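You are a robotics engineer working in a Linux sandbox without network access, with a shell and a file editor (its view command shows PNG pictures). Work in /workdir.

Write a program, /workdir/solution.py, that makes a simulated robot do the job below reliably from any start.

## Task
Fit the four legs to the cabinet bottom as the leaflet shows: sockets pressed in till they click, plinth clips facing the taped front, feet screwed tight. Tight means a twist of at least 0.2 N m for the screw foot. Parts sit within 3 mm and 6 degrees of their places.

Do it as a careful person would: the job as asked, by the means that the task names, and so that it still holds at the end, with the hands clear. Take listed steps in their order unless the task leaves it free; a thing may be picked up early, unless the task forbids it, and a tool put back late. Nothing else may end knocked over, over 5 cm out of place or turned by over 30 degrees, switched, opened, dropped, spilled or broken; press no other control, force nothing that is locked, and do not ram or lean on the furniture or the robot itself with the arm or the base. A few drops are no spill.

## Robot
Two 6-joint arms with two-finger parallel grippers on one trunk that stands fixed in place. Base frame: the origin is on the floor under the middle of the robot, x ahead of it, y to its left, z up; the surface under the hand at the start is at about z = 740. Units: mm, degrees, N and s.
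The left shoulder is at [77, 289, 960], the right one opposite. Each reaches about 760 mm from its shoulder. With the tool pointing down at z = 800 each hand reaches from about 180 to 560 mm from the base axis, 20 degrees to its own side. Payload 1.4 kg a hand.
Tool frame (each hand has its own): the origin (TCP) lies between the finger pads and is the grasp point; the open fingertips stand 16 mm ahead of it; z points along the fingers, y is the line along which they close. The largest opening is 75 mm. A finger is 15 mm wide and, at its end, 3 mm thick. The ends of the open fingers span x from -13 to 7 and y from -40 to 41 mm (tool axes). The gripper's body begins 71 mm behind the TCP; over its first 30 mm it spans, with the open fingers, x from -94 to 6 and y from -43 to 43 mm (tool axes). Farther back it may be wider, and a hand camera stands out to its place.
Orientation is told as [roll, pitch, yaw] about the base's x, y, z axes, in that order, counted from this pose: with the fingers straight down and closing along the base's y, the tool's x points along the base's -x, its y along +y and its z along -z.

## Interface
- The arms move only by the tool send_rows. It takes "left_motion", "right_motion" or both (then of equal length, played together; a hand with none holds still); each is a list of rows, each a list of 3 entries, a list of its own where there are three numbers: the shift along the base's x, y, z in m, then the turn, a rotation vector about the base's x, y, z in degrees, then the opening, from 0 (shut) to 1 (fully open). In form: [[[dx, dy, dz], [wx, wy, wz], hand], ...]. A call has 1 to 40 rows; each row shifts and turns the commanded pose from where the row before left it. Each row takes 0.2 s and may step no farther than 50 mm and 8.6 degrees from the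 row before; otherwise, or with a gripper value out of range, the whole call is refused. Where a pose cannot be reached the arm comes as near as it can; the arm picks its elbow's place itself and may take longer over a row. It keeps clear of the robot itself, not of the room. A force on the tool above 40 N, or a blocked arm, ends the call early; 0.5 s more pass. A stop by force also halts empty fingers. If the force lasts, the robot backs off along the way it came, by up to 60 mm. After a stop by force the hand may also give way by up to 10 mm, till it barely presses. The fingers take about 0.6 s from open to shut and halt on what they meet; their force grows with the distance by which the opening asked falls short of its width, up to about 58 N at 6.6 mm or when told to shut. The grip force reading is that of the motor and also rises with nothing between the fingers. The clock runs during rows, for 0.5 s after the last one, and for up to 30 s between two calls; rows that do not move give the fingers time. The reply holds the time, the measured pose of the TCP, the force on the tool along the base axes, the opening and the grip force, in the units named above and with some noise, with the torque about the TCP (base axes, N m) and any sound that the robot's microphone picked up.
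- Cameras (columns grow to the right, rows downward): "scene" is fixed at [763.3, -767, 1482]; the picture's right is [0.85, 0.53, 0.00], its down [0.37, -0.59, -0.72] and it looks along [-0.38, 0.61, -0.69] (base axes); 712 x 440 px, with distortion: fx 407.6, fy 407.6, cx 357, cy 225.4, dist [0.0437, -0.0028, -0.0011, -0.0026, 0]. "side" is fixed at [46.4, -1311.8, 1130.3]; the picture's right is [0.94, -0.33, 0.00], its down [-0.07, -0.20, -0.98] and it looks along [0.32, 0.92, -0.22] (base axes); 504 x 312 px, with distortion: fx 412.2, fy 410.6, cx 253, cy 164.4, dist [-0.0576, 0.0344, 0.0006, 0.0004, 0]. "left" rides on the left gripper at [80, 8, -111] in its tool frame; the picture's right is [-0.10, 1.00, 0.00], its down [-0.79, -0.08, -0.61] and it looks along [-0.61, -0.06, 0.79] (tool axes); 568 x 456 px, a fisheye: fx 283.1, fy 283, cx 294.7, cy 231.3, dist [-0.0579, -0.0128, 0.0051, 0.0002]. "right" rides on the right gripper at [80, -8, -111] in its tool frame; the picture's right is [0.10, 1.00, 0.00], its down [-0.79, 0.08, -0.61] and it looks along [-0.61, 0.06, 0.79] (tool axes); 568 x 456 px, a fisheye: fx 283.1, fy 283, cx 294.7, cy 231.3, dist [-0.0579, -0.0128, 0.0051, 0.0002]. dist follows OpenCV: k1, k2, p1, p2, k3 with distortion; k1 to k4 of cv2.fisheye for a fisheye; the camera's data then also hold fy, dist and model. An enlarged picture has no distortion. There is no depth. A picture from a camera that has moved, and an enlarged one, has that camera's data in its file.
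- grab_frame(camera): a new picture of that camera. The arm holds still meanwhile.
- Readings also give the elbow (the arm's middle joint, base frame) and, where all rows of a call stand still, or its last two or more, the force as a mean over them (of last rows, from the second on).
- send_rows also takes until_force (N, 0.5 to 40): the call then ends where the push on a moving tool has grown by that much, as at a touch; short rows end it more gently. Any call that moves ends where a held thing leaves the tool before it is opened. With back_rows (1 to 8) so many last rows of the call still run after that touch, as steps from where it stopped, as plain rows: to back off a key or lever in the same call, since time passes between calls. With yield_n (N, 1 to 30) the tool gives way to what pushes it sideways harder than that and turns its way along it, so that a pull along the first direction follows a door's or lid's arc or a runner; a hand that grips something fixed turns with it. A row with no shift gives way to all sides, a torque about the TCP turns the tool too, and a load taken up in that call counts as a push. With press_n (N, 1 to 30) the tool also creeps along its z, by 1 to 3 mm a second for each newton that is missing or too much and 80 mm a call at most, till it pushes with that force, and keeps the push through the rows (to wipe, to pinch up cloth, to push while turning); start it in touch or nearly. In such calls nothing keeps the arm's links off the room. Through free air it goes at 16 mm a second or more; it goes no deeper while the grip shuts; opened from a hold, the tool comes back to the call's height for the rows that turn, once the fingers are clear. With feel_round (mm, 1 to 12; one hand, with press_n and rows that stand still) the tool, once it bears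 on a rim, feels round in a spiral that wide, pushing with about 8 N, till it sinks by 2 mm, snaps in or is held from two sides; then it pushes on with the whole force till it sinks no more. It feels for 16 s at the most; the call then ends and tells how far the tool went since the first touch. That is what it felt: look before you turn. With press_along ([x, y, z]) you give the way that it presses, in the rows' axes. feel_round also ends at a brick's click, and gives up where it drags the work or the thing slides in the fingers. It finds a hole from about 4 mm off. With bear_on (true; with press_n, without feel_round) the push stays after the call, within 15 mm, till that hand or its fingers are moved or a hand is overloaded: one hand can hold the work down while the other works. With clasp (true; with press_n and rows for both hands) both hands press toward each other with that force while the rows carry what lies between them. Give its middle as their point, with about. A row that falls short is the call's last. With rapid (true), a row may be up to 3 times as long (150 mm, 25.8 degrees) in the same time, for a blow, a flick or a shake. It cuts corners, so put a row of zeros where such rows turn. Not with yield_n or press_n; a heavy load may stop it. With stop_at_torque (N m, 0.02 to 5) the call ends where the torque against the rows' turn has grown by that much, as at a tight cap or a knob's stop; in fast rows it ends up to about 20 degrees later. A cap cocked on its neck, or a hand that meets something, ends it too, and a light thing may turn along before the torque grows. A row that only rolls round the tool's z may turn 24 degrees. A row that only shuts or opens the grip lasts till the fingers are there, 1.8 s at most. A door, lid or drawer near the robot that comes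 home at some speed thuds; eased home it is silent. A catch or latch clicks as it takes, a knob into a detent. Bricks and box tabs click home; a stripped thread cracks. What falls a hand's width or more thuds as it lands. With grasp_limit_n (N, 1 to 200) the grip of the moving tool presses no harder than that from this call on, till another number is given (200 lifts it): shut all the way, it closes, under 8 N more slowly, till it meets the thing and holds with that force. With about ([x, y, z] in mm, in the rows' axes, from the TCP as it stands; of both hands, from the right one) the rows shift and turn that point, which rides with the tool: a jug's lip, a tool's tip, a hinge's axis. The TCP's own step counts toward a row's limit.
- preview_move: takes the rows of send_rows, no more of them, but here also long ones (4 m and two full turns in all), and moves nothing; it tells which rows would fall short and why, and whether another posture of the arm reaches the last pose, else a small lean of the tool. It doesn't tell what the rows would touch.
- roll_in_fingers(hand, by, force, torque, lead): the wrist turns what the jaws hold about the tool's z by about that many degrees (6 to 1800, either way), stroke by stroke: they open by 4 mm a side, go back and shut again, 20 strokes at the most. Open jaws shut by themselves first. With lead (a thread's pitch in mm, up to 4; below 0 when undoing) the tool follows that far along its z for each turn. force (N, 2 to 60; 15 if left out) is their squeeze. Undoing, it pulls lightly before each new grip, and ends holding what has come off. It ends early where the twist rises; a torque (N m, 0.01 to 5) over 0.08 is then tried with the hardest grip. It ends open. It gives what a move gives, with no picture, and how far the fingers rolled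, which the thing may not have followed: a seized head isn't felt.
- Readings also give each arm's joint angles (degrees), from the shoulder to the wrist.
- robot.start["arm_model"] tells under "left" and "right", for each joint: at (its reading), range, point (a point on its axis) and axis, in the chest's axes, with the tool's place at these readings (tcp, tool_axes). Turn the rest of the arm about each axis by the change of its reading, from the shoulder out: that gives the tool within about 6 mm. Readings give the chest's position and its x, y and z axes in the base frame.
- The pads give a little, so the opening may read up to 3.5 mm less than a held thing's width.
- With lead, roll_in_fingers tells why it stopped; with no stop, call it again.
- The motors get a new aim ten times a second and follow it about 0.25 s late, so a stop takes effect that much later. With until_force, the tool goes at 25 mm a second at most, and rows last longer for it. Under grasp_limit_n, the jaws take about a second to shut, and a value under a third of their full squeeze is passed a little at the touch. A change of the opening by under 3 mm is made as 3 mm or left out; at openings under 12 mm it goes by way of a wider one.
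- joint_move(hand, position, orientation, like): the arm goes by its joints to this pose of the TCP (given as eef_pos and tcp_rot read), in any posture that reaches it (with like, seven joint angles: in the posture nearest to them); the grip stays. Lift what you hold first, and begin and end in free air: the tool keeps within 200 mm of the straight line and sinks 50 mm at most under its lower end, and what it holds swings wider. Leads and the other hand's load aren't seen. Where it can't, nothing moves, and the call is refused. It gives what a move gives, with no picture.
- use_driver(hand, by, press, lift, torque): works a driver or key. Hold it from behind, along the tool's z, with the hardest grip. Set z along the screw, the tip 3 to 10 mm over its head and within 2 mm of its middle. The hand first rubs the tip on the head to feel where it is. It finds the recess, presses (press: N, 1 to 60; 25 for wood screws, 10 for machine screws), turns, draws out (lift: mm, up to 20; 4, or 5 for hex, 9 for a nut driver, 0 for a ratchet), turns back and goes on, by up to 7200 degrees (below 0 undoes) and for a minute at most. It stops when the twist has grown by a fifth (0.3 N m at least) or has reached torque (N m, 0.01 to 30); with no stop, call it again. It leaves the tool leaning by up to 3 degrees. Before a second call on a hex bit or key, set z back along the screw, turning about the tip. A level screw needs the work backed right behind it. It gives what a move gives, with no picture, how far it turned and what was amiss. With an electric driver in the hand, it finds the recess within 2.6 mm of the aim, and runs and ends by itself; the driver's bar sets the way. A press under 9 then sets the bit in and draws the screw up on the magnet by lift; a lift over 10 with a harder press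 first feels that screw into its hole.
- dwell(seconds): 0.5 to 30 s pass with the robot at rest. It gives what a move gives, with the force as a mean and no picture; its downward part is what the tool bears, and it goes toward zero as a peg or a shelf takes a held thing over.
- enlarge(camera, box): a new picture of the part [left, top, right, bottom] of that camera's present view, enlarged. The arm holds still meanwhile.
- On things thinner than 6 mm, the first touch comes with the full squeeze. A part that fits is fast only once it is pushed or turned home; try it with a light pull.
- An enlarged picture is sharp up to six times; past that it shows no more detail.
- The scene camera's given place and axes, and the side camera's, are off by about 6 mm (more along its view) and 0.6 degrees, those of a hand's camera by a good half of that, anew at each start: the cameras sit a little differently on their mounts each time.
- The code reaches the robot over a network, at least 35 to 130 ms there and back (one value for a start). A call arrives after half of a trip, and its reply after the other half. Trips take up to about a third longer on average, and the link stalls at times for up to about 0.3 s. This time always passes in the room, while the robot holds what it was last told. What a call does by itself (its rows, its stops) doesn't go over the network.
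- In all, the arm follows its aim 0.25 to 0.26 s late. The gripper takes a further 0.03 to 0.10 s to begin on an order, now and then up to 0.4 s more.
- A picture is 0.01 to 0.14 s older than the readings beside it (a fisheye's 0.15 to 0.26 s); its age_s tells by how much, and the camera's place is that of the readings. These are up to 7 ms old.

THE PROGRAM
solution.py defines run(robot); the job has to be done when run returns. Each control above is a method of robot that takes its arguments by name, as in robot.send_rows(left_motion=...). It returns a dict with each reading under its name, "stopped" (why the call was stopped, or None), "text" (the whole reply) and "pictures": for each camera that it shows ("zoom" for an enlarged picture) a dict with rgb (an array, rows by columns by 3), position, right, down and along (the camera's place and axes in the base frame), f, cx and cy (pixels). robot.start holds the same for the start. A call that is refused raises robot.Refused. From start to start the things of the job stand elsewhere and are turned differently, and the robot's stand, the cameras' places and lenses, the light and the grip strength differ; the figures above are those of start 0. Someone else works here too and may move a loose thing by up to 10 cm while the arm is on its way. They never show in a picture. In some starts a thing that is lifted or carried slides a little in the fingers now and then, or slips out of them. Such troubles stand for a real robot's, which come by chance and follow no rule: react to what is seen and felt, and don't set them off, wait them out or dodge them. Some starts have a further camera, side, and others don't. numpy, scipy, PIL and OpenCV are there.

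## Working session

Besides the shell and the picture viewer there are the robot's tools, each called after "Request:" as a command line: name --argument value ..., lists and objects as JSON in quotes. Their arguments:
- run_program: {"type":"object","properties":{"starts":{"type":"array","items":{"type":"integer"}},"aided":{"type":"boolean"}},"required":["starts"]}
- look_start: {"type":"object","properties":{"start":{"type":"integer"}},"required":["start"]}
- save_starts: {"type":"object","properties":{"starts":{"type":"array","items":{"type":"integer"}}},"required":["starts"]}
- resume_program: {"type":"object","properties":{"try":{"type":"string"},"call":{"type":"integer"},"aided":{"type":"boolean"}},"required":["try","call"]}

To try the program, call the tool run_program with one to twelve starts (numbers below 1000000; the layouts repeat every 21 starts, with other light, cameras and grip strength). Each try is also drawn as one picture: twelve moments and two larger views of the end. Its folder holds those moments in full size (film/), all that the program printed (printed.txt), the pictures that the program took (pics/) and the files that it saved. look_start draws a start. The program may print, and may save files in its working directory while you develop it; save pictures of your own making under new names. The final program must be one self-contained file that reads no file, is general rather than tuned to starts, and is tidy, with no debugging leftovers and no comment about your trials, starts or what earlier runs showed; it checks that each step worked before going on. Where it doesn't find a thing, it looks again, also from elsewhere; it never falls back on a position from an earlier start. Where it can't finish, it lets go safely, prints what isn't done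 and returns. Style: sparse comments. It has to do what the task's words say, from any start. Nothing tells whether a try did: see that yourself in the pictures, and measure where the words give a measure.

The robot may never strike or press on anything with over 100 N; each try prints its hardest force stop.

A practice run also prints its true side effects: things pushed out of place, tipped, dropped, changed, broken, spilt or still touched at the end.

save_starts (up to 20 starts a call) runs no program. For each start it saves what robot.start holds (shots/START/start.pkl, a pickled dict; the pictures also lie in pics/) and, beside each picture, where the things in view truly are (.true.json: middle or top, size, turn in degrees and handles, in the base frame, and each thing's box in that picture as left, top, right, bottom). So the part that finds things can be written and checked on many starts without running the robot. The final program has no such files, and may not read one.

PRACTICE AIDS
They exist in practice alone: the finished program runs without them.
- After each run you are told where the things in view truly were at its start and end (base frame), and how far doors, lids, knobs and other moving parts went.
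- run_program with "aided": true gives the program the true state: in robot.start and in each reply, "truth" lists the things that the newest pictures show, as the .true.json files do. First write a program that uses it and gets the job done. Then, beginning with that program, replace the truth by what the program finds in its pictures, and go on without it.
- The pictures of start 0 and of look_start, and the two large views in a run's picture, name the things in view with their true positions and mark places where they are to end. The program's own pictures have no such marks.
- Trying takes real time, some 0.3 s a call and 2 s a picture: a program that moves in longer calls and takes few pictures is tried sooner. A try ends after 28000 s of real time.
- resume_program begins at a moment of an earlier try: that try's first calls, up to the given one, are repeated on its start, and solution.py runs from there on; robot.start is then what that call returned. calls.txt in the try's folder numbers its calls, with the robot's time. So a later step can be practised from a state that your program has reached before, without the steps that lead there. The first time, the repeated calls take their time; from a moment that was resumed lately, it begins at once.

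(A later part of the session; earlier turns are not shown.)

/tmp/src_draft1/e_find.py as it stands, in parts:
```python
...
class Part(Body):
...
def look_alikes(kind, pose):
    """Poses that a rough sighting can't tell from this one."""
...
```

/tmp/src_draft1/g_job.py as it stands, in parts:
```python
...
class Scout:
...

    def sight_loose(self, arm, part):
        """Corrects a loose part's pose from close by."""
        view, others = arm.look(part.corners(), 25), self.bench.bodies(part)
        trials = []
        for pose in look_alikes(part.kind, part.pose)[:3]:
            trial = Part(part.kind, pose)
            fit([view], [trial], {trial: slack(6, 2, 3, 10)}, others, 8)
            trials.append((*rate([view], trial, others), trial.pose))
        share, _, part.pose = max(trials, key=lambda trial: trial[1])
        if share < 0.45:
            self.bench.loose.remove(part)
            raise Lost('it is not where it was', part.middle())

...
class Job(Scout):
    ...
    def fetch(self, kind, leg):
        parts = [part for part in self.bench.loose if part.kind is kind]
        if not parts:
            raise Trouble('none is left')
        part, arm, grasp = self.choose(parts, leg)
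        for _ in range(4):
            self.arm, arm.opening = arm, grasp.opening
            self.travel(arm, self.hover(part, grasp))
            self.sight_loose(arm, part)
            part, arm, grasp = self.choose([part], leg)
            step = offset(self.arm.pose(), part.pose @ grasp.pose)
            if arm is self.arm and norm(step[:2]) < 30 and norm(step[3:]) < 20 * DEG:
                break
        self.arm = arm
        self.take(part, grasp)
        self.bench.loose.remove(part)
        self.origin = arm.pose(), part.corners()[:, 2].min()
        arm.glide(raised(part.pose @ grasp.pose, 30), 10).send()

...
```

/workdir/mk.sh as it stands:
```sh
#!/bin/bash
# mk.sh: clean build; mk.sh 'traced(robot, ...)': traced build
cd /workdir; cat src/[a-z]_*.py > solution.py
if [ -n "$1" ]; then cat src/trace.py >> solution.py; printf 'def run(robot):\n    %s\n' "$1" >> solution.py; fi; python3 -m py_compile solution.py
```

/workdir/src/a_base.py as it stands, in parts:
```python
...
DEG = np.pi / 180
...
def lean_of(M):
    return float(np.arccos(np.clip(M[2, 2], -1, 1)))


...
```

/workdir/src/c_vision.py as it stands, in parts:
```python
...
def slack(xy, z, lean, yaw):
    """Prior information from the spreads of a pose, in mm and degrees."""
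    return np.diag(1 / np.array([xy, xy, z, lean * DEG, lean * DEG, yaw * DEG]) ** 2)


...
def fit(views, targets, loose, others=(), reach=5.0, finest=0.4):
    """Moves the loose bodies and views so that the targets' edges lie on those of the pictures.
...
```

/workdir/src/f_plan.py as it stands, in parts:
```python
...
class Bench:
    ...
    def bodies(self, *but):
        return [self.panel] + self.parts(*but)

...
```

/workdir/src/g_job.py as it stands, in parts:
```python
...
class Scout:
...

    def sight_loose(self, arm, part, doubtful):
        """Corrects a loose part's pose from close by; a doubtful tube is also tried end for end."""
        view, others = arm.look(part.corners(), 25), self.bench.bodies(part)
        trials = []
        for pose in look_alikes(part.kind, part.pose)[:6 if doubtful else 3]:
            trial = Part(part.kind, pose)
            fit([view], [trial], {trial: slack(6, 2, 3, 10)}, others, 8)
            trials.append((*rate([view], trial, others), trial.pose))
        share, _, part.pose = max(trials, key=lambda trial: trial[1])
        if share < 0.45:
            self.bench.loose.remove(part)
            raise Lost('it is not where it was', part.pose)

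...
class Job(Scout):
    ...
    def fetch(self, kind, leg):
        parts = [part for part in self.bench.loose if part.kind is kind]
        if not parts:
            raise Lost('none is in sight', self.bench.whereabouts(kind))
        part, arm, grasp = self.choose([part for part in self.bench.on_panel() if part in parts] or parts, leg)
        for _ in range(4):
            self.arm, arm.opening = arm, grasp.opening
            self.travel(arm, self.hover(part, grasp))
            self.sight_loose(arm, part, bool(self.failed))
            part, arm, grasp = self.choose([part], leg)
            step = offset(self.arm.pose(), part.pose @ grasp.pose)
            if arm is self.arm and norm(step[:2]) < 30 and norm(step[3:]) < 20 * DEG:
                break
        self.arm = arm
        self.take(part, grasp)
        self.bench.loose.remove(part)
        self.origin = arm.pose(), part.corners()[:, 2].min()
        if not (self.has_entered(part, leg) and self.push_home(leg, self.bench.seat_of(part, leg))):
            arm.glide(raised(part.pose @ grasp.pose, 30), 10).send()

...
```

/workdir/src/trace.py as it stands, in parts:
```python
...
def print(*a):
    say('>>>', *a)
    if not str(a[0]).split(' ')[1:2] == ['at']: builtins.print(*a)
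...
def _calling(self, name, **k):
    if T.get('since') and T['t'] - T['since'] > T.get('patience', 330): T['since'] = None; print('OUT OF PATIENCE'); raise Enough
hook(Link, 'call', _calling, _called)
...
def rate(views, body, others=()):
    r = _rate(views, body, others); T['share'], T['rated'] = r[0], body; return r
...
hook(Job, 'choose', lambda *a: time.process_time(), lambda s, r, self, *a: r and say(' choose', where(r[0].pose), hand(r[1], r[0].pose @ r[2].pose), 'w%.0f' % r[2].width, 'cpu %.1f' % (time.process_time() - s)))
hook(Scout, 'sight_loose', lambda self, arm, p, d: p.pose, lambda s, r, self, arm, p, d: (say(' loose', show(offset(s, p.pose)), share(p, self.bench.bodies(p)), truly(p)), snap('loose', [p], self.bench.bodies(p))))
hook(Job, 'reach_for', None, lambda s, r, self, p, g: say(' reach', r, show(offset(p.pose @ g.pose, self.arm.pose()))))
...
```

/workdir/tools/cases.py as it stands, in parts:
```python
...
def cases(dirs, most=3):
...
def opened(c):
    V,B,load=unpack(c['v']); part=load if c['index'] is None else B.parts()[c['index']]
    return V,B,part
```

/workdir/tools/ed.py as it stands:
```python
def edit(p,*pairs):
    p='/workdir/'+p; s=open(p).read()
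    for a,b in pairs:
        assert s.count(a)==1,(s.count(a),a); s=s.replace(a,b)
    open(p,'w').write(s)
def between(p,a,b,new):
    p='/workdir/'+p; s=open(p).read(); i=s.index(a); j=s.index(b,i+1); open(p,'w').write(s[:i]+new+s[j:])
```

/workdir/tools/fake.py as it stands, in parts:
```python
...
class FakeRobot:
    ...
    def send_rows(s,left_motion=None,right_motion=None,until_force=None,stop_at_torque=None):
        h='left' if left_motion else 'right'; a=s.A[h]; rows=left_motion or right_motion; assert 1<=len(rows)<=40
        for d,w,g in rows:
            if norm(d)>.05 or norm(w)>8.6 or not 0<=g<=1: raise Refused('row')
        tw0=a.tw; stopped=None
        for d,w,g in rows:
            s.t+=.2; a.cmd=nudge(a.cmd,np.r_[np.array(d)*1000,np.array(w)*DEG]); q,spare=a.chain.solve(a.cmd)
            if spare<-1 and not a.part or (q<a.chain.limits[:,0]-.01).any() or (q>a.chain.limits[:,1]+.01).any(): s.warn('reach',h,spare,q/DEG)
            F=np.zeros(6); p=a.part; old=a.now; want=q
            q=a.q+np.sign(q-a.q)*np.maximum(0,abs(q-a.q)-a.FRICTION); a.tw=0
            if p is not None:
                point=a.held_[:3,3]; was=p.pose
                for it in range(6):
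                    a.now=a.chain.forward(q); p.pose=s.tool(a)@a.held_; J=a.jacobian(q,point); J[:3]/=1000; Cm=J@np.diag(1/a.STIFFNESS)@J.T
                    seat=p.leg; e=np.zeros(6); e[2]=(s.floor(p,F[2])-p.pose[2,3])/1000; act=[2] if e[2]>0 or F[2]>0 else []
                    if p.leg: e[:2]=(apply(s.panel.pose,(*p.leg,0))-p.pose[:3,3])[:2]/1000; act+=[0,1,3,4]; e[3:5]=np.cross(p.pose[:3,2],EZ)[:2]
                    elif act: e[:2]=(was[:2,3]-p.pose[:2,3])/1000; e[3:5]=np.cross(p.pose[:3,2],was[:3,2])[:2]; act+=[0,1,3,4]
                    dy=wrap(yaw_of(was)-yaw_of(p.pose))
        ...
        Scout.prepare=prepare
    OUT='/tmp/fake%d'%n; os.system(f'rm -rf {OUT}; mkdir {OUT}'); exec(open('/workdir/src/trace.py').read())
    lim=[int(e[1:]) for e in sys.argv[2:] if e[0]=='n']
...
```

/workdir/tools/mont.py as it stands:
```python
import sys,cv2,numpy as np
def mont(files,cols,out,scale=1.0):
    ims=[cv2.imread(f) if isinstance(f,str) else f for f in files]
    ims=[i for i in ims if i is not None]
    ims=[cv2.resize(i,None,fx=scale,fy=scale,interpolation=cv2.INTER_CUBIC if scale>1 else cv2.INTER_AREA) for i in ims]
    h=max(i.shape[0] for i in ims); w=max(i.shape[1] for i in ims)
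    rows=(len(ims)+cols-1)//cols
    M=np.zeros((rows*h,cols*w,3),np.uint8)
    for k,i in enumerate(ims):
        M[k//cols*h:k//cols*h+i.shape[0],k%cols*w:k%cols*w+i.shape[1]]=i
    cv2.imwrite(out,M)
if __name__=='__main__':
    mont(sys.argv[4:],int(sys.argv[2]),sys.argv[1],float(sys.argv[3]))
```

```bash
cd /workdir; sed -n 55,200p /tmp/fake0/dev.txt | cut -c1-190
```

```text
  57  104  press True (92.3 104.0 0.2 y179.6 l0.1) F[0 0 0] T0.00 w36.8
  57  104  release (92.3 104.0 0.2 y179.6 l0.1) F[0 0 0] T0.00 w36.8
  59  107  fitted [ 0.1  0.5  0.4  0.1 -0.  -0.1] 0.95 
  59  107 == tube (-92, -104) real 15
  59  107  choose (268.4 -188.2 739.8 y34.1 l0.8) l(269 -185 800 h-101 t36 r0 room49) w32 cpu 0.9
  61  110  loose [-0.1  0.2  0.5 -0.4  0.9 59.9] 0.93 
  61  110  choose (268.3 -188.0 740.3 y94.0 l0.9) l(269 -185 801 h-101 t36 r0 room50) w32 cpu 0.1
  64  115  reach True [-0.1  0.2  0.1 -0.   0.1 -0. ]
  65  116  squeeze True F[0 0 0] T0.00 w30.7
  66  118  dest (True, True, '(560.6 110.2 762.0 y172.0 l0.0)', 'l(558 111 822 h-23 t35 r0 room83)') cpu 0.0
  68  122  load False [ 0.1  0.1  0.5 -0.2  0.5 -0.1] 0.85 
  68  122  seat [-0.3  0.1  0.4  0.   0.   0. ] 0.95 [-0.3  0.1  0.4  0.   0.1  0. ]
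  70  124 >>>   !! t125 misses tube [ 2.1 -0.9] -60.30749327331565
  70  124 >>>   !! t125 force [-12.    4.5  -2.5  -1.5  -3.9   0. ]
  74  130  sink True [ 0.7 -0.9 31.  -0.2 -0.2 -0.1] -> [0.4 0.3 5.5 0.2 0.2 0. ] calls 1 F[0 0 0] T0.00 w30.7
  76  133  release (-92.0 -104.2 4.1 y0.3 l0.3) F[0 0 0] T0.00 w30.7
  78  136  fitted [ 0.1  0.   0.4 -0.2 -0.4 -0.9] 0.89 
  78  136 == tube (-92, 104) real 20
  78  136  choose (414.3 -325.4 749.2 y76.7 l0.2) r(412 -327 810 h32 t25 r0 room108) w32 cpu 0.7
  81  144  loose [-0.2  0.   0.4  0.2  0.  59.9] 0.90 
  81  144  choose (414.2 -325.3 749.6 y136.6 l0.3) r(412 -327 810 h32 t25 r0 room108) w32 cpu 0.1
  83  148  reach True [-0.2  0.4 -0.2  0.1  0.  -0. ]
  84  149  squeeze True F[0 0 0] T0.00 w30.7
  85  151  dest (True, True, '(531.6 -95.8 762.0 y112.0 l0.0)', 'r(529 -96 823 h7 t25 r-0 room72)') cpu 0.0
  87  154  load False [-0.2 -0.1  0.1  0.  -0.3 -0.1] 0.87 
  87  154  seat [-0.2 -0.2  0.4  0.   0.   0. ] 0.95 [-0.3 -0.1  0.4  0.   0.1  0. ]
  89  157  sink True [-0.   0.1 27.4  0.1 -0.   0. ] -> [ 0.2  0.1 12.1  0.  -0.3 -0.5] calls 1 F[0 0 0] T0.00 w30.7
  91  160  release (-92.0 104.2 4.3 y-59.7 l0.3) F[0 0 0] T0.00 w30.7
  93  164  fitted [-0.7  0.   1.4  0.1 -0.4 -4.9] 0.85 
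  93  164 == tube (92, -104) real 24
  93  164  choose (572.7 -320.7 757.1 y47.2 l89.8) r(615 -324 761 h-4 t30 r0 room43) w32 cpu 0.4
  93  164 >>>   ** moved tube
  95  167  loose [ -1.4   1.2  -0.6  40.1  -4.  -10.4] 0.04 
  95  167 >>> tube at (92, -104): it is not where it was.
 105  183 survey (-1, 15) c(379 377 l1) c(389 282 l1) f(368 -426 l75) f(291 -288 l1) f(487 -305 l0) f(499 -484 l0) t(638 -255 l90) t(675 -355 l91)
 105  183  choose (716.7 -330.7 756.9 y-119.9 l91.0) r(661 -363 759 h30 t46 r-0 room20) w32 cpu 0.6
 107  187  loose [  1.9   0.6  -0.1 -34.3 -20.4  -1.1] 0.82 
 107  187  choose (718.6 -330.1 756.8 y-80.2 l91.5) r(663 -362 758 h30 t46 r0 room20) w32 cpu 0.1
 110  191  reach True [ 0.6  0.1  1.1 -0.  -0.1  0.1]
 111  193  squeeze True F[0 0 0] T0.00 w30.7
 112  194  dest (True, True, '(378.4 135.8 762.0 y52.0 l0.0)', 'r(375 137 826 h162 t-45 r0 room28)') cpu 0.0
 114  200  load False [ 0.6 -0.2  0.1  0.6  1.  -0.4] 0.70 
 114  200  seat [ 0.  -0.   0.3  0.   0.  -0. ] 0.87 [ 0.1  0.   0.3  0.1 -0.1 -0. ]
 116  203  sink True [-0.1  0.  27.5  0.   0.  -0. ] -> [-0.2 -0.1 10.6  0.1  0.1  0. ] calls 1 F[0 0 0] T0.00 w30.7
 116  203 >>>   !! t204 load hits socket [375.2 136.6 823.5]
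 118  206  release (91.8 -103.7 -2.2 y-120.0 l0.1) F[0 0 0] T0.00 w30.7
 120  209  fitted [ 1.  -0.2 -5.2 -0.2 -0.8 -2.2] 0.62 
 120  209  choose (379.4 135.6 756.8 y49.8 l0.9) l(376 137 818 h-25 t16 r0 room111) w32 cpu 0.1
 123  220  loose [-0.6 -0.7  1.2 -0.7 -0.2 -4.5] 0.71 
 123  220  choose (378.8 135.0 758.0 y45.2 l1.5) l(375 138 819 h-30 t16 r-0 room113) w32 cpu 0.1
 127  225  reach True [-0.4  0.3 -1.8  0.1  0.3  0. ]
 127  225 >>>   !! t226 load hits socket [374.8 137.9 817.3]
 128  227  squeeze True F[0 0 0] T0.00 w30.8
 128  227 >>>   !! t227 force [-14.3   9.1  -1.8  -2.1  -3.3   0. ]
 130  229  release (91.7 -103.4 -0.0 y-117.5 l1.2) F[0 0 0] T0.00 w30.8
 132  233  fitted [ 0.3 -0.9 -5.2 -1.   0.1  1.9] 0.73 
 132  233  choose (378.7 134.9 756.8 y53.9 l1.0) l(376 137 818 h-21 t15 r-1 room110) w32 cpu 0.1
 134  234  loose [ 0.8 -0.4  0.5 -0.3 -1.2  3.3] 0.67 
 134  234  choose (379.5 134.5 757.3 y57.3 l1.7) l(375 137 818 h-18 t16 r-1 room113) w32 cpu 0.1
 136  237  reach True [-0.4  0.5 -1.9  0.2  0.2 -0. ]
 137  239  squeeze True F[0 0 0] T0.00 w30.9
 139  241  release (92.7 -104.5 -0.4 y-119.8 l0.3) F[0 0 0] T0.00 w30.9
 141  244  fitted [-1.3  1.2 -3.6  0.1 -0.1  2.9] 0.72 
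 141  244  choose (377.1 137.0 758.4 y54.9 l0.1) l(374 138 820 h-20 t15 r0 room108) w32 cpu 0.2
 143  246  loose [ 0.2 -0.5 -0.2 -0.1 -0.1 34.9] 0.74 
 143  246  choose (377.3 136.4 758.3 y89.8 l0.2) l(374 137 819 h-15 t15 r0 room107) w32 cpu 0.2
 145  249  reach True [-0.3  0.2 -0.6  0.1  0.  -0. ]
 146  250  squeeze True F[0 0 0] T0.00 w30.9
 147  252  dest (True, True, '(378.4 135.8 762.0 y52.0 l0.0)', 'l(376 138 823 h-53 t15 r0 room105)') cpu 0.0
 149  255  load False [ 2.4  0.9 -1.7  0.3 -0.4  2.8] 0.63 
 149  255  seat [-0.2  0.4  0.6  0.   0.   0. ] 0.95 [-0.3  0.4  0.6 -0.   0.   0. ]
 151  258  sink True [-0.1  0.1 27.2  0.   0.1 -0. ] -> [ 0.1  0.4 10.9  0.1 -0.   0.1] calls 1 F[0 0 0] T0.00 w30.9
 153  261  release (92.4 -104.6 1.4 y-120.1 l0.1) F[0 0 0] T0.00 w30.9
 155  264  fitted [-0.1  0.4 -1.7  0.3  0.2  6. ] 0.74 
 155  264 == tube (92, 104) real 43
 155  264  choose (591.6 -243.5 755.6 y47.8 l89.7) r(633 -253 759 h-14 t35 r0 room47) w32 cpu 0.4
 158  273  loose [ 0.3 -0.  -0.3  0.4 -0.5 -0. ] 0.96 
 158  273  choose (591.9 -243.5 755.3 y48.2 l89.3) r(633 -254 759 h-14 t36 r-0 room49) w32 cpu 0.4
 161  277  reach True [-0.2 -0.1 -0.2 -0.   0.  -0.1]
 162  278  squeeze True F[0 0 0] T0.00 w30.7
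 163  280  dest (False, np.True_, '(443.5 27.3 774.0 y128.9 l90.0)', 'r(460 66 777 h67 t35 r0 room93)') cpu 0.3
 165  285  load False [ 0.1 -0.1 -0.3  0.2  0.2 -0.3] 0.92 
 167  287  release (11.5 -4.5 16.0 y-43.5 l90.0) F[0 0 0] T0.00 w30.7
 168  290  choose (443.5 27.3 774.0 y128.9 l90.0) l(468 84 779 h67 t-30 r0 room59) w32 cpu 0.1
 171  300  loose [ 0.2  0.1  0.4 -0.2 -0.  -0.3] 0.96 
 171  300  choose (443.6 27.5 774.4 y128.5 l90.2) l(468 84 779 h67 t-30 r0 room58) w32 cpu 0.1
 174  304  reach True [-0.3  0.3 -0.1  0.   0.  -0. ]
 175  306  squeeze True F[0 0 0] T0.00 w30.7
 176  307  dest (True, True, '(349.4 -70.2 762.0 y-8.0 l0.0)', 'l(348 -66 824 h-70 t60 r0 room95)') cpu 0.0
 178  313  load False [-0.1 -0.1  0.   0.1  0.1 -0. ] 0.91 
 178  313  seat [-0.1  0.   0.1  0.   0.  -0.1] 0.96 [-0.1  0.   0.1  0.   0.  -0.1]
 180  317  sink True [-0.5 -0.2 27.3  0.1 -0.   0. ] -> [-0.2  0.1  9.8  0.2 -0.  -0.1] calls 1 F[0 0 0] T0.00 w30.7
 182  319  release (92.3 103.9 4.1 y179.8 l0.2) F[0 0 0] T0.00 w30.7
 184  323  fitted [ 0.1 -0.2 -0.2 -0.6 -0.2  1.4] 0.90 
 184  323 == clip (-92, -104) real 50
 184  323  choose (396.0 282.5 748.4 y-84.3 l1.0) l(394 281 767 h26 t41 r0 room54) w41 cpu 0.1
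 186  329  loose [ 0.2  0.7 -0.1 -0.1  0.1  0.1] 0.96 
 186  329  choose (396.2 283.2 748.3 y-84.2 l0.9) l(394 282 767 h26 t41 r0 room54) w41 cpu 0.0
 188  332  reach True [-0.2  0.  -0.4  0.   0.1 -0. ]
 189  333  squeeze True F[0 0 0] T0.00 w40.1
 190  335  dest (True, True, '(560.6 110.2 785.5 y172.0 l0.0)', 'l(560 113 804 h-78 t40 r0 room54)') cpu 0.0
 192  339  load False [ 0.  -0.  -0.1  0.1 -0.2  0.1] 0.93 
 192  339  seat [ 0.  -0.4 -0.2  0.   0.   0. ] 0.84 [ 0.  -0.4 -0.2  0.   0.   0.5]
 194  343  sink True [-0.2 -0.1 76.6 -0.   0.1 -0.1] -> [ 0.2  0.8 60.  -0.  -0.   0.2] calls 1 F[0 0 0] T0.00 w40.1
 195  345  sink True [ 0.2  0.8 60.  -0.  -0.   0.2] -> [ 0.   0.6 41.9 -0.   0.   0.1] calls 1 F[0 0 0] T0.00 w40.1
 197  349  release (-92.0 -103.9 27.4 y0.4 l0.1) F[0 0 0] T0.00 w40.1
 199  352  fitted [ 0.1  0.  -0.  -0.   0.   0.6] 0.94 
 199  352 == clip (92, -104) real 54
 199  352  choose (386.5 377.6 749.8 y-84.4 l0.9) l(383 377 769 h6 t6 r-0 room107) w41 cpu 0.0
 201  357  loose [ 0.   0.  -0.2 -0.   0.2  0. ] 0.96 
 201  357  choose (386.5 377.7 749.6 y-84.3 l0.8) l(383 377 769 h6 t6 r-0 room108) w41 cpu 0.0
 203  360  reach True [-0.5 -0.1 -0.7  0.   0.2 -0. ]
 204  362  squeeze True F[0 0 0] T0.00 w40.1
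 205  363  dest (True, True, '(378.4 135.8 785.5 y172.0 l0.0)', 'l(379 139 804 h-98 t5 r0 room83)') cpu 0.0
 207  368  load False [ 0.   0.  -0.1 -0.1 -0.1  0. ] 0.96 
 207  368  seat [ 2.1 -1.1 -1.5  0.   0.   0. ] 0.51 [ 0.7 -1.  -1.5  0.   0.8 -1.1]
 209  371  sink True [-0.5 -0.5 76.4  0.   0.  -0.2] -> [ 0.2  0.4 60.  -0.1 -0.1  0. ] calls 1 F[0 0 0] T0.00 w40.1
 210  374  sink True [ 0.2  0.4 60.  -0.1 -0.1  0. ] -> [ 0.   0.3 41.9 -0.1  0.1  0.1] calls 1 F[0 0 0] T0.00 w40.1
 210  374 >>>   !! t375 load hits socket [381.  138.7 800. ]
 211  376 >>>   !! t376 load hits tube [378.3 140.9 794.5]
 211  376 >>>   !! t377 hand hits socket [376.8 141.8 791.7]
 211  376 >>>   !! t377 hand hits tube [376.8 141.8 791.7]
 212  377  release (94.8 -106.1 15.4 y0.0 l1.1) F[0 0 0] T0.00 w40.1
 212  377 >>>   !! t378 drop clip 15 mm
 214  381  fitted [ -2.2   2.6 -26.9   0.4   0.9   0.1] 0.93 
 214  381 >>> clip at (92, -104): none can be reached.
 227  402 survey (0, 15) f(368 -426 l75) f(291 -288 l1) f(487 -305 l0) f(499 -484 l0)
 238  420 survey (1, 15) f(368 -426 l75) f(291 -288 l1) f(487 -305 l0) f(499 -484 l0)
 249  437 survey (-1, 15) f(368 -426 l75) f(291 -288 l1) f(487 -305 l0) f(499 -484 l0)
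 263  461 survey (0, 50) f(368 -426 l75) f(291 -288 l1) f(487 -305 l0) f(499 -484 l0)
 274  479 survey (1, 50) f(368 -426 l75) f(291 -288 l1) f(487 -305 l0) f(499 -484 l0)
 285  495 survey (-1, 50) f(368 -426 l75) f(291 -288 l1) f(487 -305 l0) f(499 -484 l0)
 299  524 survey (0, 80) f(368 -426 l75) f(291 -288 l1) f(487 -305 l0) f(499 -484 l0)
 310  541 survey (1, 80) f(368 -426 l75) f(291 -288 l1) f(487 -305 l0) f(499 -484 l0)
 321  558 survey (-1, 80) f(368 -426 l75) f(291 -288 l1) f(487 -305 l0) f(499 -484 l0)
 321  558 >>> clip at (92, -104): none is in sight.
 335  583 survey (0, 15) f(368 -426 l75) f(291 -288 l1) f(487 -305 l0) f(499 -484 l0)
 346  600 survey (1, 15) f(368 -426 l75) f(291 -288 l1) f(487 -305 l0) f(499 -484 l0)
 357  617 survey (-1, 15) f(368 -426 l75) f(291 -288 l1) f(487 -305 l0) f(499 -484 l0)
 371  642 survey (0, 50) f(368 -426 l75) f(291 -288 l1) f(487 -305 l0) f(499 -484 l0)
 382  660 survey (1, 50) f(368 -426 l75) f(291 -288 l1) f(487 -305 l0) f(499 -484 l0)
 393  677 survey (-1, 50) f(368 -426 l75) f(291 -288 l1) f(487 -305 l0) f(499 -484 l0)
 395  684 >>> OUT OF PATIENCE
 395  684 survey (0, 80) f(368 -426 l75) f(291 -288 l1) f(487 -305 l0) f(499 -484 l0)
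 396  689 >>> Not done: clip at (92, -104), foot at (-92, -104), foot at (92, -104), foot at (-92, 104), foot at (92, 104)
 396  689 END real 126
```

```bash
cd /workdir; sed -n 1,30p /tmp/fake17/dev.txt | cut -c1-190; sed -n 180,232p /tmp/fake17/dev.txt | cut -c1-190; sed -n 345,395p /tmp/fake17/dev.txt | cut -c1-190
```

```text
   0    0 == socket (-92, 104) real 0
   0    0  choose (552.6 367.0 761.1 y83.5 l0.7) l(550 367 783 h-6 t40 r1 room132) w38 cpu 0.1
   3    7  loose [-0.2  0.1  0.2 -0.   0.   0. ] 0.96 
   3    7  choose (552.4 367.1 761.2 y83.5 l0.6) l(550 367 783 h-6 t40 r1 room132) w38 cpu 0.0
   5   10  reach True [-0.3  0.4 -0.1  0.  -0.  -0.1]
   6   11  squeeze True F[0 0 0] T0.00 w36.8
   7   13  dest (True, True, '(647.1 98.3 758.0 y88.0 l0.0)', 'l(645 98 780 h-2 t40 r-0 room26)') cpu 0.0
   9   16  load False [-0.   0.   0.1 -0.  -0.1  0.1] 0.89 
   9   16  seat [ 0.1 -0.   0.   0.   0.   0. ] 0.97 [ 0.1 -0.1 -0.  -0.  -0.   0. ]
  12   20  sink True [-0.1  0.1 13.9  0.   0.1 -0.1] -> [-0.2  0.1  4.9  0.1 -0.2 -0.1] calls 2 F[0 0 0] T0.00 w36.8
  12   20 >>>   !! t21 force [12.7 -1.9 42.3 -1.2 -1.8  0. ]
  13   24    ! None snap
  13   24  press True (-91.7 103.8 0.1 y179.8 l0.2) F[0 0 0] T0.00 w36.8
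  13   24  release (-91.7 103.8 0.1 y179.8 l0.2) F[0 0 0] T0.00 w36.8
  15   27  fitted [-0.6 -0.4  0.2 -0.   0.1 -0.1] 0.95 
  15   27 == socket (92, 104) real 4
  15   27  choose (542.8 273.0 760.1 y83.8 l0.7) l(541 270 783 h54 t21 r0 room63) w38 cpu 3.3
  17   31  loose [-0.   0.4  0.1 -0.  -0.   0.1] 0.96 
  17   31  choose (542.8 273.3 760.2 y83.8 l0.7) l(541 271 783 h54 t21 r0 room63) w38 cpu 3.3
  20   36  reach True [ 0.2 -0.   0.4  0.  -0.   0. ]
  21   37  squeeze True F[0 0 0] T0.00 w36.9
  22   38  dest (False, np.True_, '(432.5 -34.5 768.3 y73.0 l23.3)', 'l(433 -27 790 h45 t-0 r-11 room69)') cpu 4.6
  24   41  load False [ 0.3  0.  -0.  -0.1  0.   0.1] 0.92 
  26   44  release (48.4 -106.1 10.3 y166.4 l23.2) F[0 0 0] T0.00 w36.9
  27   47  choose (432.5 -34.5 768.3 y73.0 l23.3) r(433 -28 789 h45 t25 r-11 room128) w38 cpu 0.0
  30   57  loose [ 0.3 -0.1  0.2  0.1  0.3  1.4] 0.97 
  30   57  choose (432.8 -34.6 768.5 y74.5 l23.3) r(434 -28 789 h46 t24 r-11 room129) w38 cpu 0.0
  33   62  reach True [ 0.3 -0.6 -0.1 -0.   0.   0. ]
  34   63  squeeze True F[0 0 0] T0.00 w36.9
  35   65  dest (True, True, '(640.7 -85.6 758.0 y88.0 l0.0)', 'r(639 -88 779 h58 t45 r0 room29)') cpu 0.0
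 221  422    turn 18 [-0.  85.6] F[0 0 0] T0.00 w55.8
 221  422  squeeze True F[0 0 0] T0.00 w55.8
 222  425    turn 12 [ -0.9 -85.6] F[0 0 0] T0.00 w55.8
 223  430    turn 18 [-0.  85.6] F[0 0 0] T0.00 w55.9
 223  430  squeeze True F[0 0 0] T0.00 w55.9
 224  433    turn 12 [ -1.  -85.6] F[0 0 0] T0.00 w55.9
 225  438    turn 18 [-0.  85.6] F[0 0 0] T0.00 w55.9
 225  438  squeeze True F[0 0 0] T0.00 w55.9
 226  441    turn 12 [ -0.9 -85.6] F[0 0 0] T0.00 w55.9
 227  446    turn 18 [-0.  85.6] F[0 0 0] T0.00 w55.8
 227  446  squeeze True F[0 0 0] T0.00 w55.8
 228  449    turn 12 [ -1.  -85.5] F[0 0 0] T0.00 w55.8
 229  454    turn 18 [-0.  85.5] F[0 0 0] T0.00 w55.9
 229  454  squeeze True F[0 0 0] T0.00 w55.9
 230  458    turn 12 [ -1.  -85.5] F[0 0 0] T0.00 w55.9
 231  463    turn 18 [ 0.1 85.5] F[0 0 0] T0.00 w55.8
 231  463  squeeze True F[0 0 0] T0.00 w55.8
 232  466    turn 12 [ -1.  -85.5] F[0 0 0] T0.00 w55.8
 233  471    turn 18 [-0.  85.5] F[0 0 0] T0.00 w55.9
 233  471  squeeze True F[0 0 0] T0.00 w55.9
 234  474    turn 12 [ -1.  -85.5] F[0 0 0] T0.00 w55.9
 235  479    turn 18 [ 0.1 85.5] F[0 0 0] T0.00 w55.8
 235  479  squeeze True F[0 0 0] T0.00 w55.8
 236  482    turn 12 [ -1.  -85.5] F[0 0 0] T0.00 w55.8
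 237  487    turn 18 [-0.  85.5] F[0 0 0] T0.00 w55.9
 237  487  squeeze True F[0 0 0] T0.00 w55.9
 238  490    turn 12 [ -1.  -85.5] F[0 0 0] T0.00 w55.9
 239  495    turn 18 [ 0.1 85.5] F[0 0 0] T0.00 w55.8
 239  495  squeeze True F[0 0 0] T0.00 w55.8
 240  499    turn 12 [ -1.  -85.5] F[0 0 0] T0.00 w55.8
 241  504    turn 18 [-0.  85.5] F[0 0 0] T0.00 w55.9
 241  504  squeeze True F[0 0 0] T0.00 w55.9
 242  507    turn 12 [ -1.  -85.5] F[0 0 0] T0.00 w55.9
 243  512    turn 18 [-0.  85.5] F[0 0 0] T0.00 w55.8
 243  512  squeeze True F[0 0 0] T0.00 w55.8
 244  514    turn 7 [ -0.5 -45. ] F[0 0 0] T0.00 w55.8
 245  518    turn 14 [ -0.4 -40.5] F[0 0 0] T0.00 w55.8
 246  523    turn 18 [-0.  85.5] F[0 0 0] T0.00 w55.9
 246  523  squeeze True F[0 0 0] T0.00 w55.9
 247  529    turn 29 [ -1.  -85.5] F[0 0 0] T0.00 w55.9
 248  534    turn 18 [-0.  85.5] F[0 0 0] T0.00 w55.8
 248  534  squeeze True F[0 0 0] T0.00 w55.8
 248  534 >>>   !! t539 force [-13.6   0.8   1.8  -0.7  -3.4   1.7]
 249  540    ! torque 
 249  540    turn 29 [ -0.7 -68.9] F[0 0 0] T1.70 w55.8
 250  541    turn 1 [0. 0.] F[0 0 0] T1.57 w55.8
 250  541  release None F[0 0 0] T1.57 w55.8
 251  544  tight True 0.0
 252  544  fitted [ 0.3 -0.3 -0.2 -0.1 -0.   5.6] 0.97 
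 252  544 == foot (92, 104) real 80
 252  544  choose (561.6 -330.1 748.1 y-8.9 l0.5) r(560 -330 787 h6 t50 r0 room109) w57 cpu 0.3
 255  552  loose [ 0.6  0.3 -0.3  0.  -0.  -1. ] 0.93 
 255  552  choose (562.2 -329.8 747.8 y-9.9 l0.5) r(561 -330 787 h5 t50 r0 room109) w57 cpu 0.1
 357  880  dest (True, True, '(432.9 -78.3 840.0 y73.0 l0.0)', 'r(432 -80 879 h58 t35 r0 room119)') cpu 0.0
 359  884  load False [ 0.7 -0.  -1.3 -0.1  0.5 -0.2] 0.89 
 359  884  seat [ 0.1  0.2 -0.4  0.   0.   0. ] 0.90 [ 1.3  2.3 -0.4  1.2 -0.7  0.1]
 365  892  sink True [-0.4  0.  20.3 -0.1  0.2  0. ] -> [-0.4  0.6 15.7 -0.   0.1 -0.9] calls 1 F[0 0 0] T0.00 w55.8
 366  894  release (91.9 -103.6 96.9 y123.0 l0.0) F[0 0 0] T0.00 w55.8
 368  897  fitted [ 0.4 -0.  14.7 -0.1  0.1  1.4] 0.94 
 368  897  stroke r(434 -81 881 h113 t-0 r0 room36) span 190
 370  902  fitted [-0.   0.2 14.3 -0.2 -0.2 -6.4] 0.96 
 373  906  reach True [-0.3  0.1  0.   0.  -0.   0. ]
 374  907  squeeze True F[0 0 0] T0.00 w55.9
 375  913    turn 25 [ -2.1 170.5] F[0 0 0] T0.00 w55.9
 375  913 >>>   !! t914 drop foot 3 mm
 376  921    turn 31 [   3.7 -170.6] F[0 0 0] T0.00 w56.0
 376  921  squeeze True F[0 0 0] T0.00 w56.0
 376  921 >>>   !! t923 force [11.2  6.6  6.2 -1.9  3.1  0. ]
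 377  927    turn 25 [ -2.1 168.8] F[0 0 0] T0.00 w56.0
 377  927 >>>   !! t927 drop foot 3 mm
 378  934    turn 32 [   0.  -168.8] F[0 0 0] T0.00 w55.9
 378  934  squeeze True F[0 0 0] T0.00 w55.9
 378  934 >>>   !! t937 force [11.   6.5  6.  -1.9  3.1  0. ]
 379  940    turn 25 [ -2.1 168.8] F[0 0 0] T0.00 w55.9
 380  948    turn 32 [   0.  -168.8] F[0 0 0] T0.00 w55.9
 380  948  squeeze True F[0 0 0] T0.00 w55.9
 380  948 >>>   !! t950 force [10.8  6.4  5.9 -1.9  3.   0. ]
 381  954    turn 25 [ -2.1 168.8] F[0 0 0] T0.00 w55.9
 381  954 >>>   !! t955 drop foot 3 mm
 382  962    turn 32 [  -0.1 -168.8] F[0 0 0] T0.00 w55.9
 382  962  squeeze True F[0 0 0] T0.00 w55.9
 382  962 >>>   !! t964 force [10.6  6.3  5.7 -1.8  3.   0. ]
 383  967    turn 25 [ -2.  168.9] F[0 0 0] T0.00 w55.9
 383  967 >>>   !! t968 drop foot 3 mm
 384  975    turn 32 [  -0.1 -168.9] F[0 0 0] T0.00 w56.0
 384  975  squeeze True F[0 0 0] T0.00 w56.0
 384  975 >>>   !! t978 force [10.5  6.2  5.6 -1.8  2.9  0. ]
 385  980    turn 19 [  -1.6 -146.6] F[0 0 0] T0.00 w56.0
 386  984    turn 15 [ -0.5 -44.6] F[0 0 0] T0.00 w56.0
 386  984 >>>   !! t984 drop foot 3 mm
 387  991    turn 32 [  -0.1 -168.9] F[0 0 0] T0.00 w55.9
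 387  991  squeeze True F[0 0 0] T0.00 w55.9
 387  991 >>>   !! t998 force [10.4  6.1  5.4 -1.8  2.9  0. ]
 389 1006    turn 64 [ -2.2 168.9] F[0 0 0] T0.00 w55.9
 389 1006 >>>   !! t1006 drop foot 3 mm
 390 1013    turn 31 [   0.6 -168.9] F[0 0 0] T0.00 w55.8
 390 1013  squeeze True F[0 0 0] T0.00 w55.8
 391 1015    ! torque 
 391 1015    turn 64 [ -0.2 -18.5] F[0 0 0] T0.44 w55.8
 392 1016    turn 1 [0. 0.] F[0 0 0] T0.85 w55.8
 392 1016  release None F[0 0 0] T0.85 w55.8
 393 1020  tight True 0.0
 394 1020  fitted [-0.   0.2 -0.7 -0.1  0.1  3.4] 0.95 
 395 1024 >>> All four legs are fitted.
```

```bash
cd /workdir; sed -i 's/abs(q-a.q)-a.FRICTION)/abs(q-a.q)-a.FRICTION-a.LOADED_FRICTION*abs(np.sin(q[1])))/' tools/fake.py; cat > /tmp/c8.py <<'EOF'
exec(open('/workdir/tools/dev.py').read()); exec(open('/workdir/tools/cases.py').read())
C=[c for c in cases(sorted(glob.glob('runs/016_start*')),3) if c['kind'] is TUBE and c['role']=='loose']
for c in C:
    V,B,p=opened(c); others=B.bodies(p); R=[]
    for M in look_alikes(TUBE,p.pose):
        t=Part(TUBE,M); fit([V],[t],{t:slack(6,2,3,10)},others,8); R.append(rate([V],t,others))
    R=np.array(R); print(c['d'][-2:],c['n'],'lean %.0f'%(lean_of(p.pose)/DEG),R[:3].max(0),R[3:].max(0))
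EOF
python3 /tmp/c8.py
```

```text
t0 188 lean 0 [ 0.64 83.26] [ 0.55 42.47]
t0 202 lean 0 [ 0.67 88.1 ] [ 0.58 49.76]
t0 216 lean 0 [ 0.69 93.42] [ 0.56 46.05]
t0 230 lean 0 [ 0.69 90.99] [ 0.57 48.72]
13 356 lean 1 [  0.79 111.27] [ 0.72 66.74]
13 379 lean 0 [  0.85 153.29] [ 0.68 67.46]
13 402 lean 0 [  0.84 143.32] [ 0.7 68.8]
13 425 lean 1 [  0.92 147.43] [ 0.74 72.33]
19 171 lean 0 [  0.83 133.53] [ 0.77 78.19]
19 193 lean 0 [ 0.65 88.84] [ 0.55 47.5 ]
19 207 lean 0 [ 0.66 90.12] [ 0.55 46.47]
19 221 lean 0 [ 0.66 94.07] [ 0.54 45.49]
19 235 lean 0 [ 0.65 86.33] [ 0.57 47.91]
19 263 lean 1 [ 0.64 88.79] [ 0.56 48.65]
t4 178 lean 0 [  0.91 149.64] [ 0.75 74.24]
t4 196 lean 1 [  0.72 106.99] [ 0.68 61.09]
t4 213 lean 0 [  0.8  127.74] [ 0.74 74.81]
t4 236 lean 0 [  0.82 130.88] [ 0.75 79.58]
```

```bash
cd /workdir; python3 - <<'EOF'
exec(open('tools/ed.py').read())
edit('src/g_job.py',
('''    def sight_loose(self, arm, part, doubtful):
        """Corrects a loose part's pose from close by; a doubtful tube is also tried end for end."""
''','''    def sight_loose(self, arm, part):
        """Corrects a loose part's pose from close by."""
'''),
("look_alikes(part.kind, part.pose)[:6 if doubtful else 3]:","look_alikes(part.kind, part.pose):"),
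("self.sight_loose(arm, part, bool(self.failed))","self.sight_loose(arm, part)"))
edit('src/trace.py',("lambda self, arm, p, d: p.pose, lambda s, r, self, arm, p, d:","lambda self, arm, p: p.pose, lambda s, r, self, arm, p:"),("T.get('patience', 330)","T.get('patience', 400)"))
EOF
(timeout 560 python3 tools/fake.py 17 quick > /tmp/f17.txt 2>&1 &  timeout 560 python3 tools/fake.py 0 quick 3:slip 6:move 9:slide > /tmp/f0.txt 2>&1; wait); tail -n 20 /tmp/f17.txt; tail -n 20 /tmp/f0.txt; ./mk.sh 'traced(robot)'
```

```text
  !! t22 force [ 1.9  1.6 46.1 -2.  -4.8  0. ]
  !! t188 force [-14.8   4.9   0.   -1.2  -3.8   0. ]
  !! t695 force [20.   0.8  3.6 -1.3  4.4  3.7]
All four legs are fitted.
BAD foot (92, 104) [ 92. 104.  82.] 164.90413326389603 3.6878742185568125
BAD foot (-92, 104) [-92. 104.  82.] -149.86659787028375 1.645868605166453
END 17 sim 996 calls 311 pics 56 cpu 116
  !! t46 force [ 7.  -7.6 54.9 -2.5 -3.4  0. ]
  ** moved tube
  ** slide
  !! t528 force [11.2  4.6  5.6 -1.5  3.6  0. ]
All four legs are fitted.
BAD foot (-92, -104) [ -92. -104.   82.] -74.71267848336667 1.3550847450989647
END 0 sim 958 calls 297 pics 61 cpu 106
```

```bash
cd /workdir; grep -n -B9 -A4 "t695 force" /tmp/fake17/dev.txt | cut -c1-150; grep -n "stroke\|fitted.*\[.* 1[0-9]\.[0-9] " /tmp/fake17/dev.txt | cut -c1-150; python3 - <<'EOF'
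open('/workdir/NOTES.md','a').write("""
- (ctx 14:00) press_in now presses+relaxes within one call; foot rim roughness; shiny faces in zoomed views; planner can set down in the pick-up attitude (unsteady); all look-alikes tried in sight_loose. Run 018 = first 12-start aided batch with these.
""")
EOF
```

```text
279- 279  670    turn 19 [ 0.  90.2] F[0 0 0] T0.00 w55.8
280- 279  670  squeeze True F[0 0 0] T0.00 w55.8
281- 280  677    turn 31 [ -1.  -90.2] F[0 0 0] T0.00 w55.8
282- 281  683    turn 19 [ 0.  90.2] F[0 0 0] T0.00 w55.7
283- 281  683  squeeze True F[0 0 0] T0.00 w55.7
284- 282  689    ! torque 
285- 282  689    turn 31 [ -0.9 -89.7] F[0 0 0] T1.11 w55.7
286- 283  694    turn 18 [ 0.1 89.8] F[0 0 0] T0.00 w55.8
287- 283  694  squeeze True F[0 0 0] T0.00 w55.8
288: 283  694 >>>   !! t695 force [20.   0.8  3.6 -1.3  4.4  3.7]
289- 284  696    turn 1 [0. 0.] F[0 0 0] T3.69 w55.8
290- 284  696  release None F[0 0 0] T3.69 w55.8
291- 285  699  tight True 0.0
292- 286  699  fitted [ 0.2  0.2 -0.2  0.   0.  -4.7] 0.90 
168: 193  378  fitted [ 0.3 -0.2 14.9  0.   0.1  1.2] 0.97 
169: 193  378  stroke l(646 98 878 h28 t60 r0 room29) span 85
236: 247  551  fitted [ 0.4  0.  14.8  0.   0.1 -1.3] 0.97 
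237: 247  551  stroke r(640 -87 878 h68 t60 r0 room36) span 90
238: 249  555  fitted [ 0.1  0.2 14.9  0.1 -0.1 -5.4] 0.84 
304: 299  723  fitted [ 0.4  0.3 14.7 -0.1  0.1  1.3] 0.96 
305: 299  723  stroke l(437 103 881 h53 t-0 r0 room36) span 190
306: 302  731  fitted [ 0.2  0.2 14.3 -0.1  0.1 -3.6] 0.96 
348: 338  872  fitted [ 0.5  0.  14.7 -0.1  0.1  1.5] 0.93 
349: 338  872  stroke r(434 -81 881 h113 t-0 r0 room36) span 190
350: 340  876  fitted [-0.1  0.2 14.3 -0.1 -0.1 -6.9] 0.96 
```

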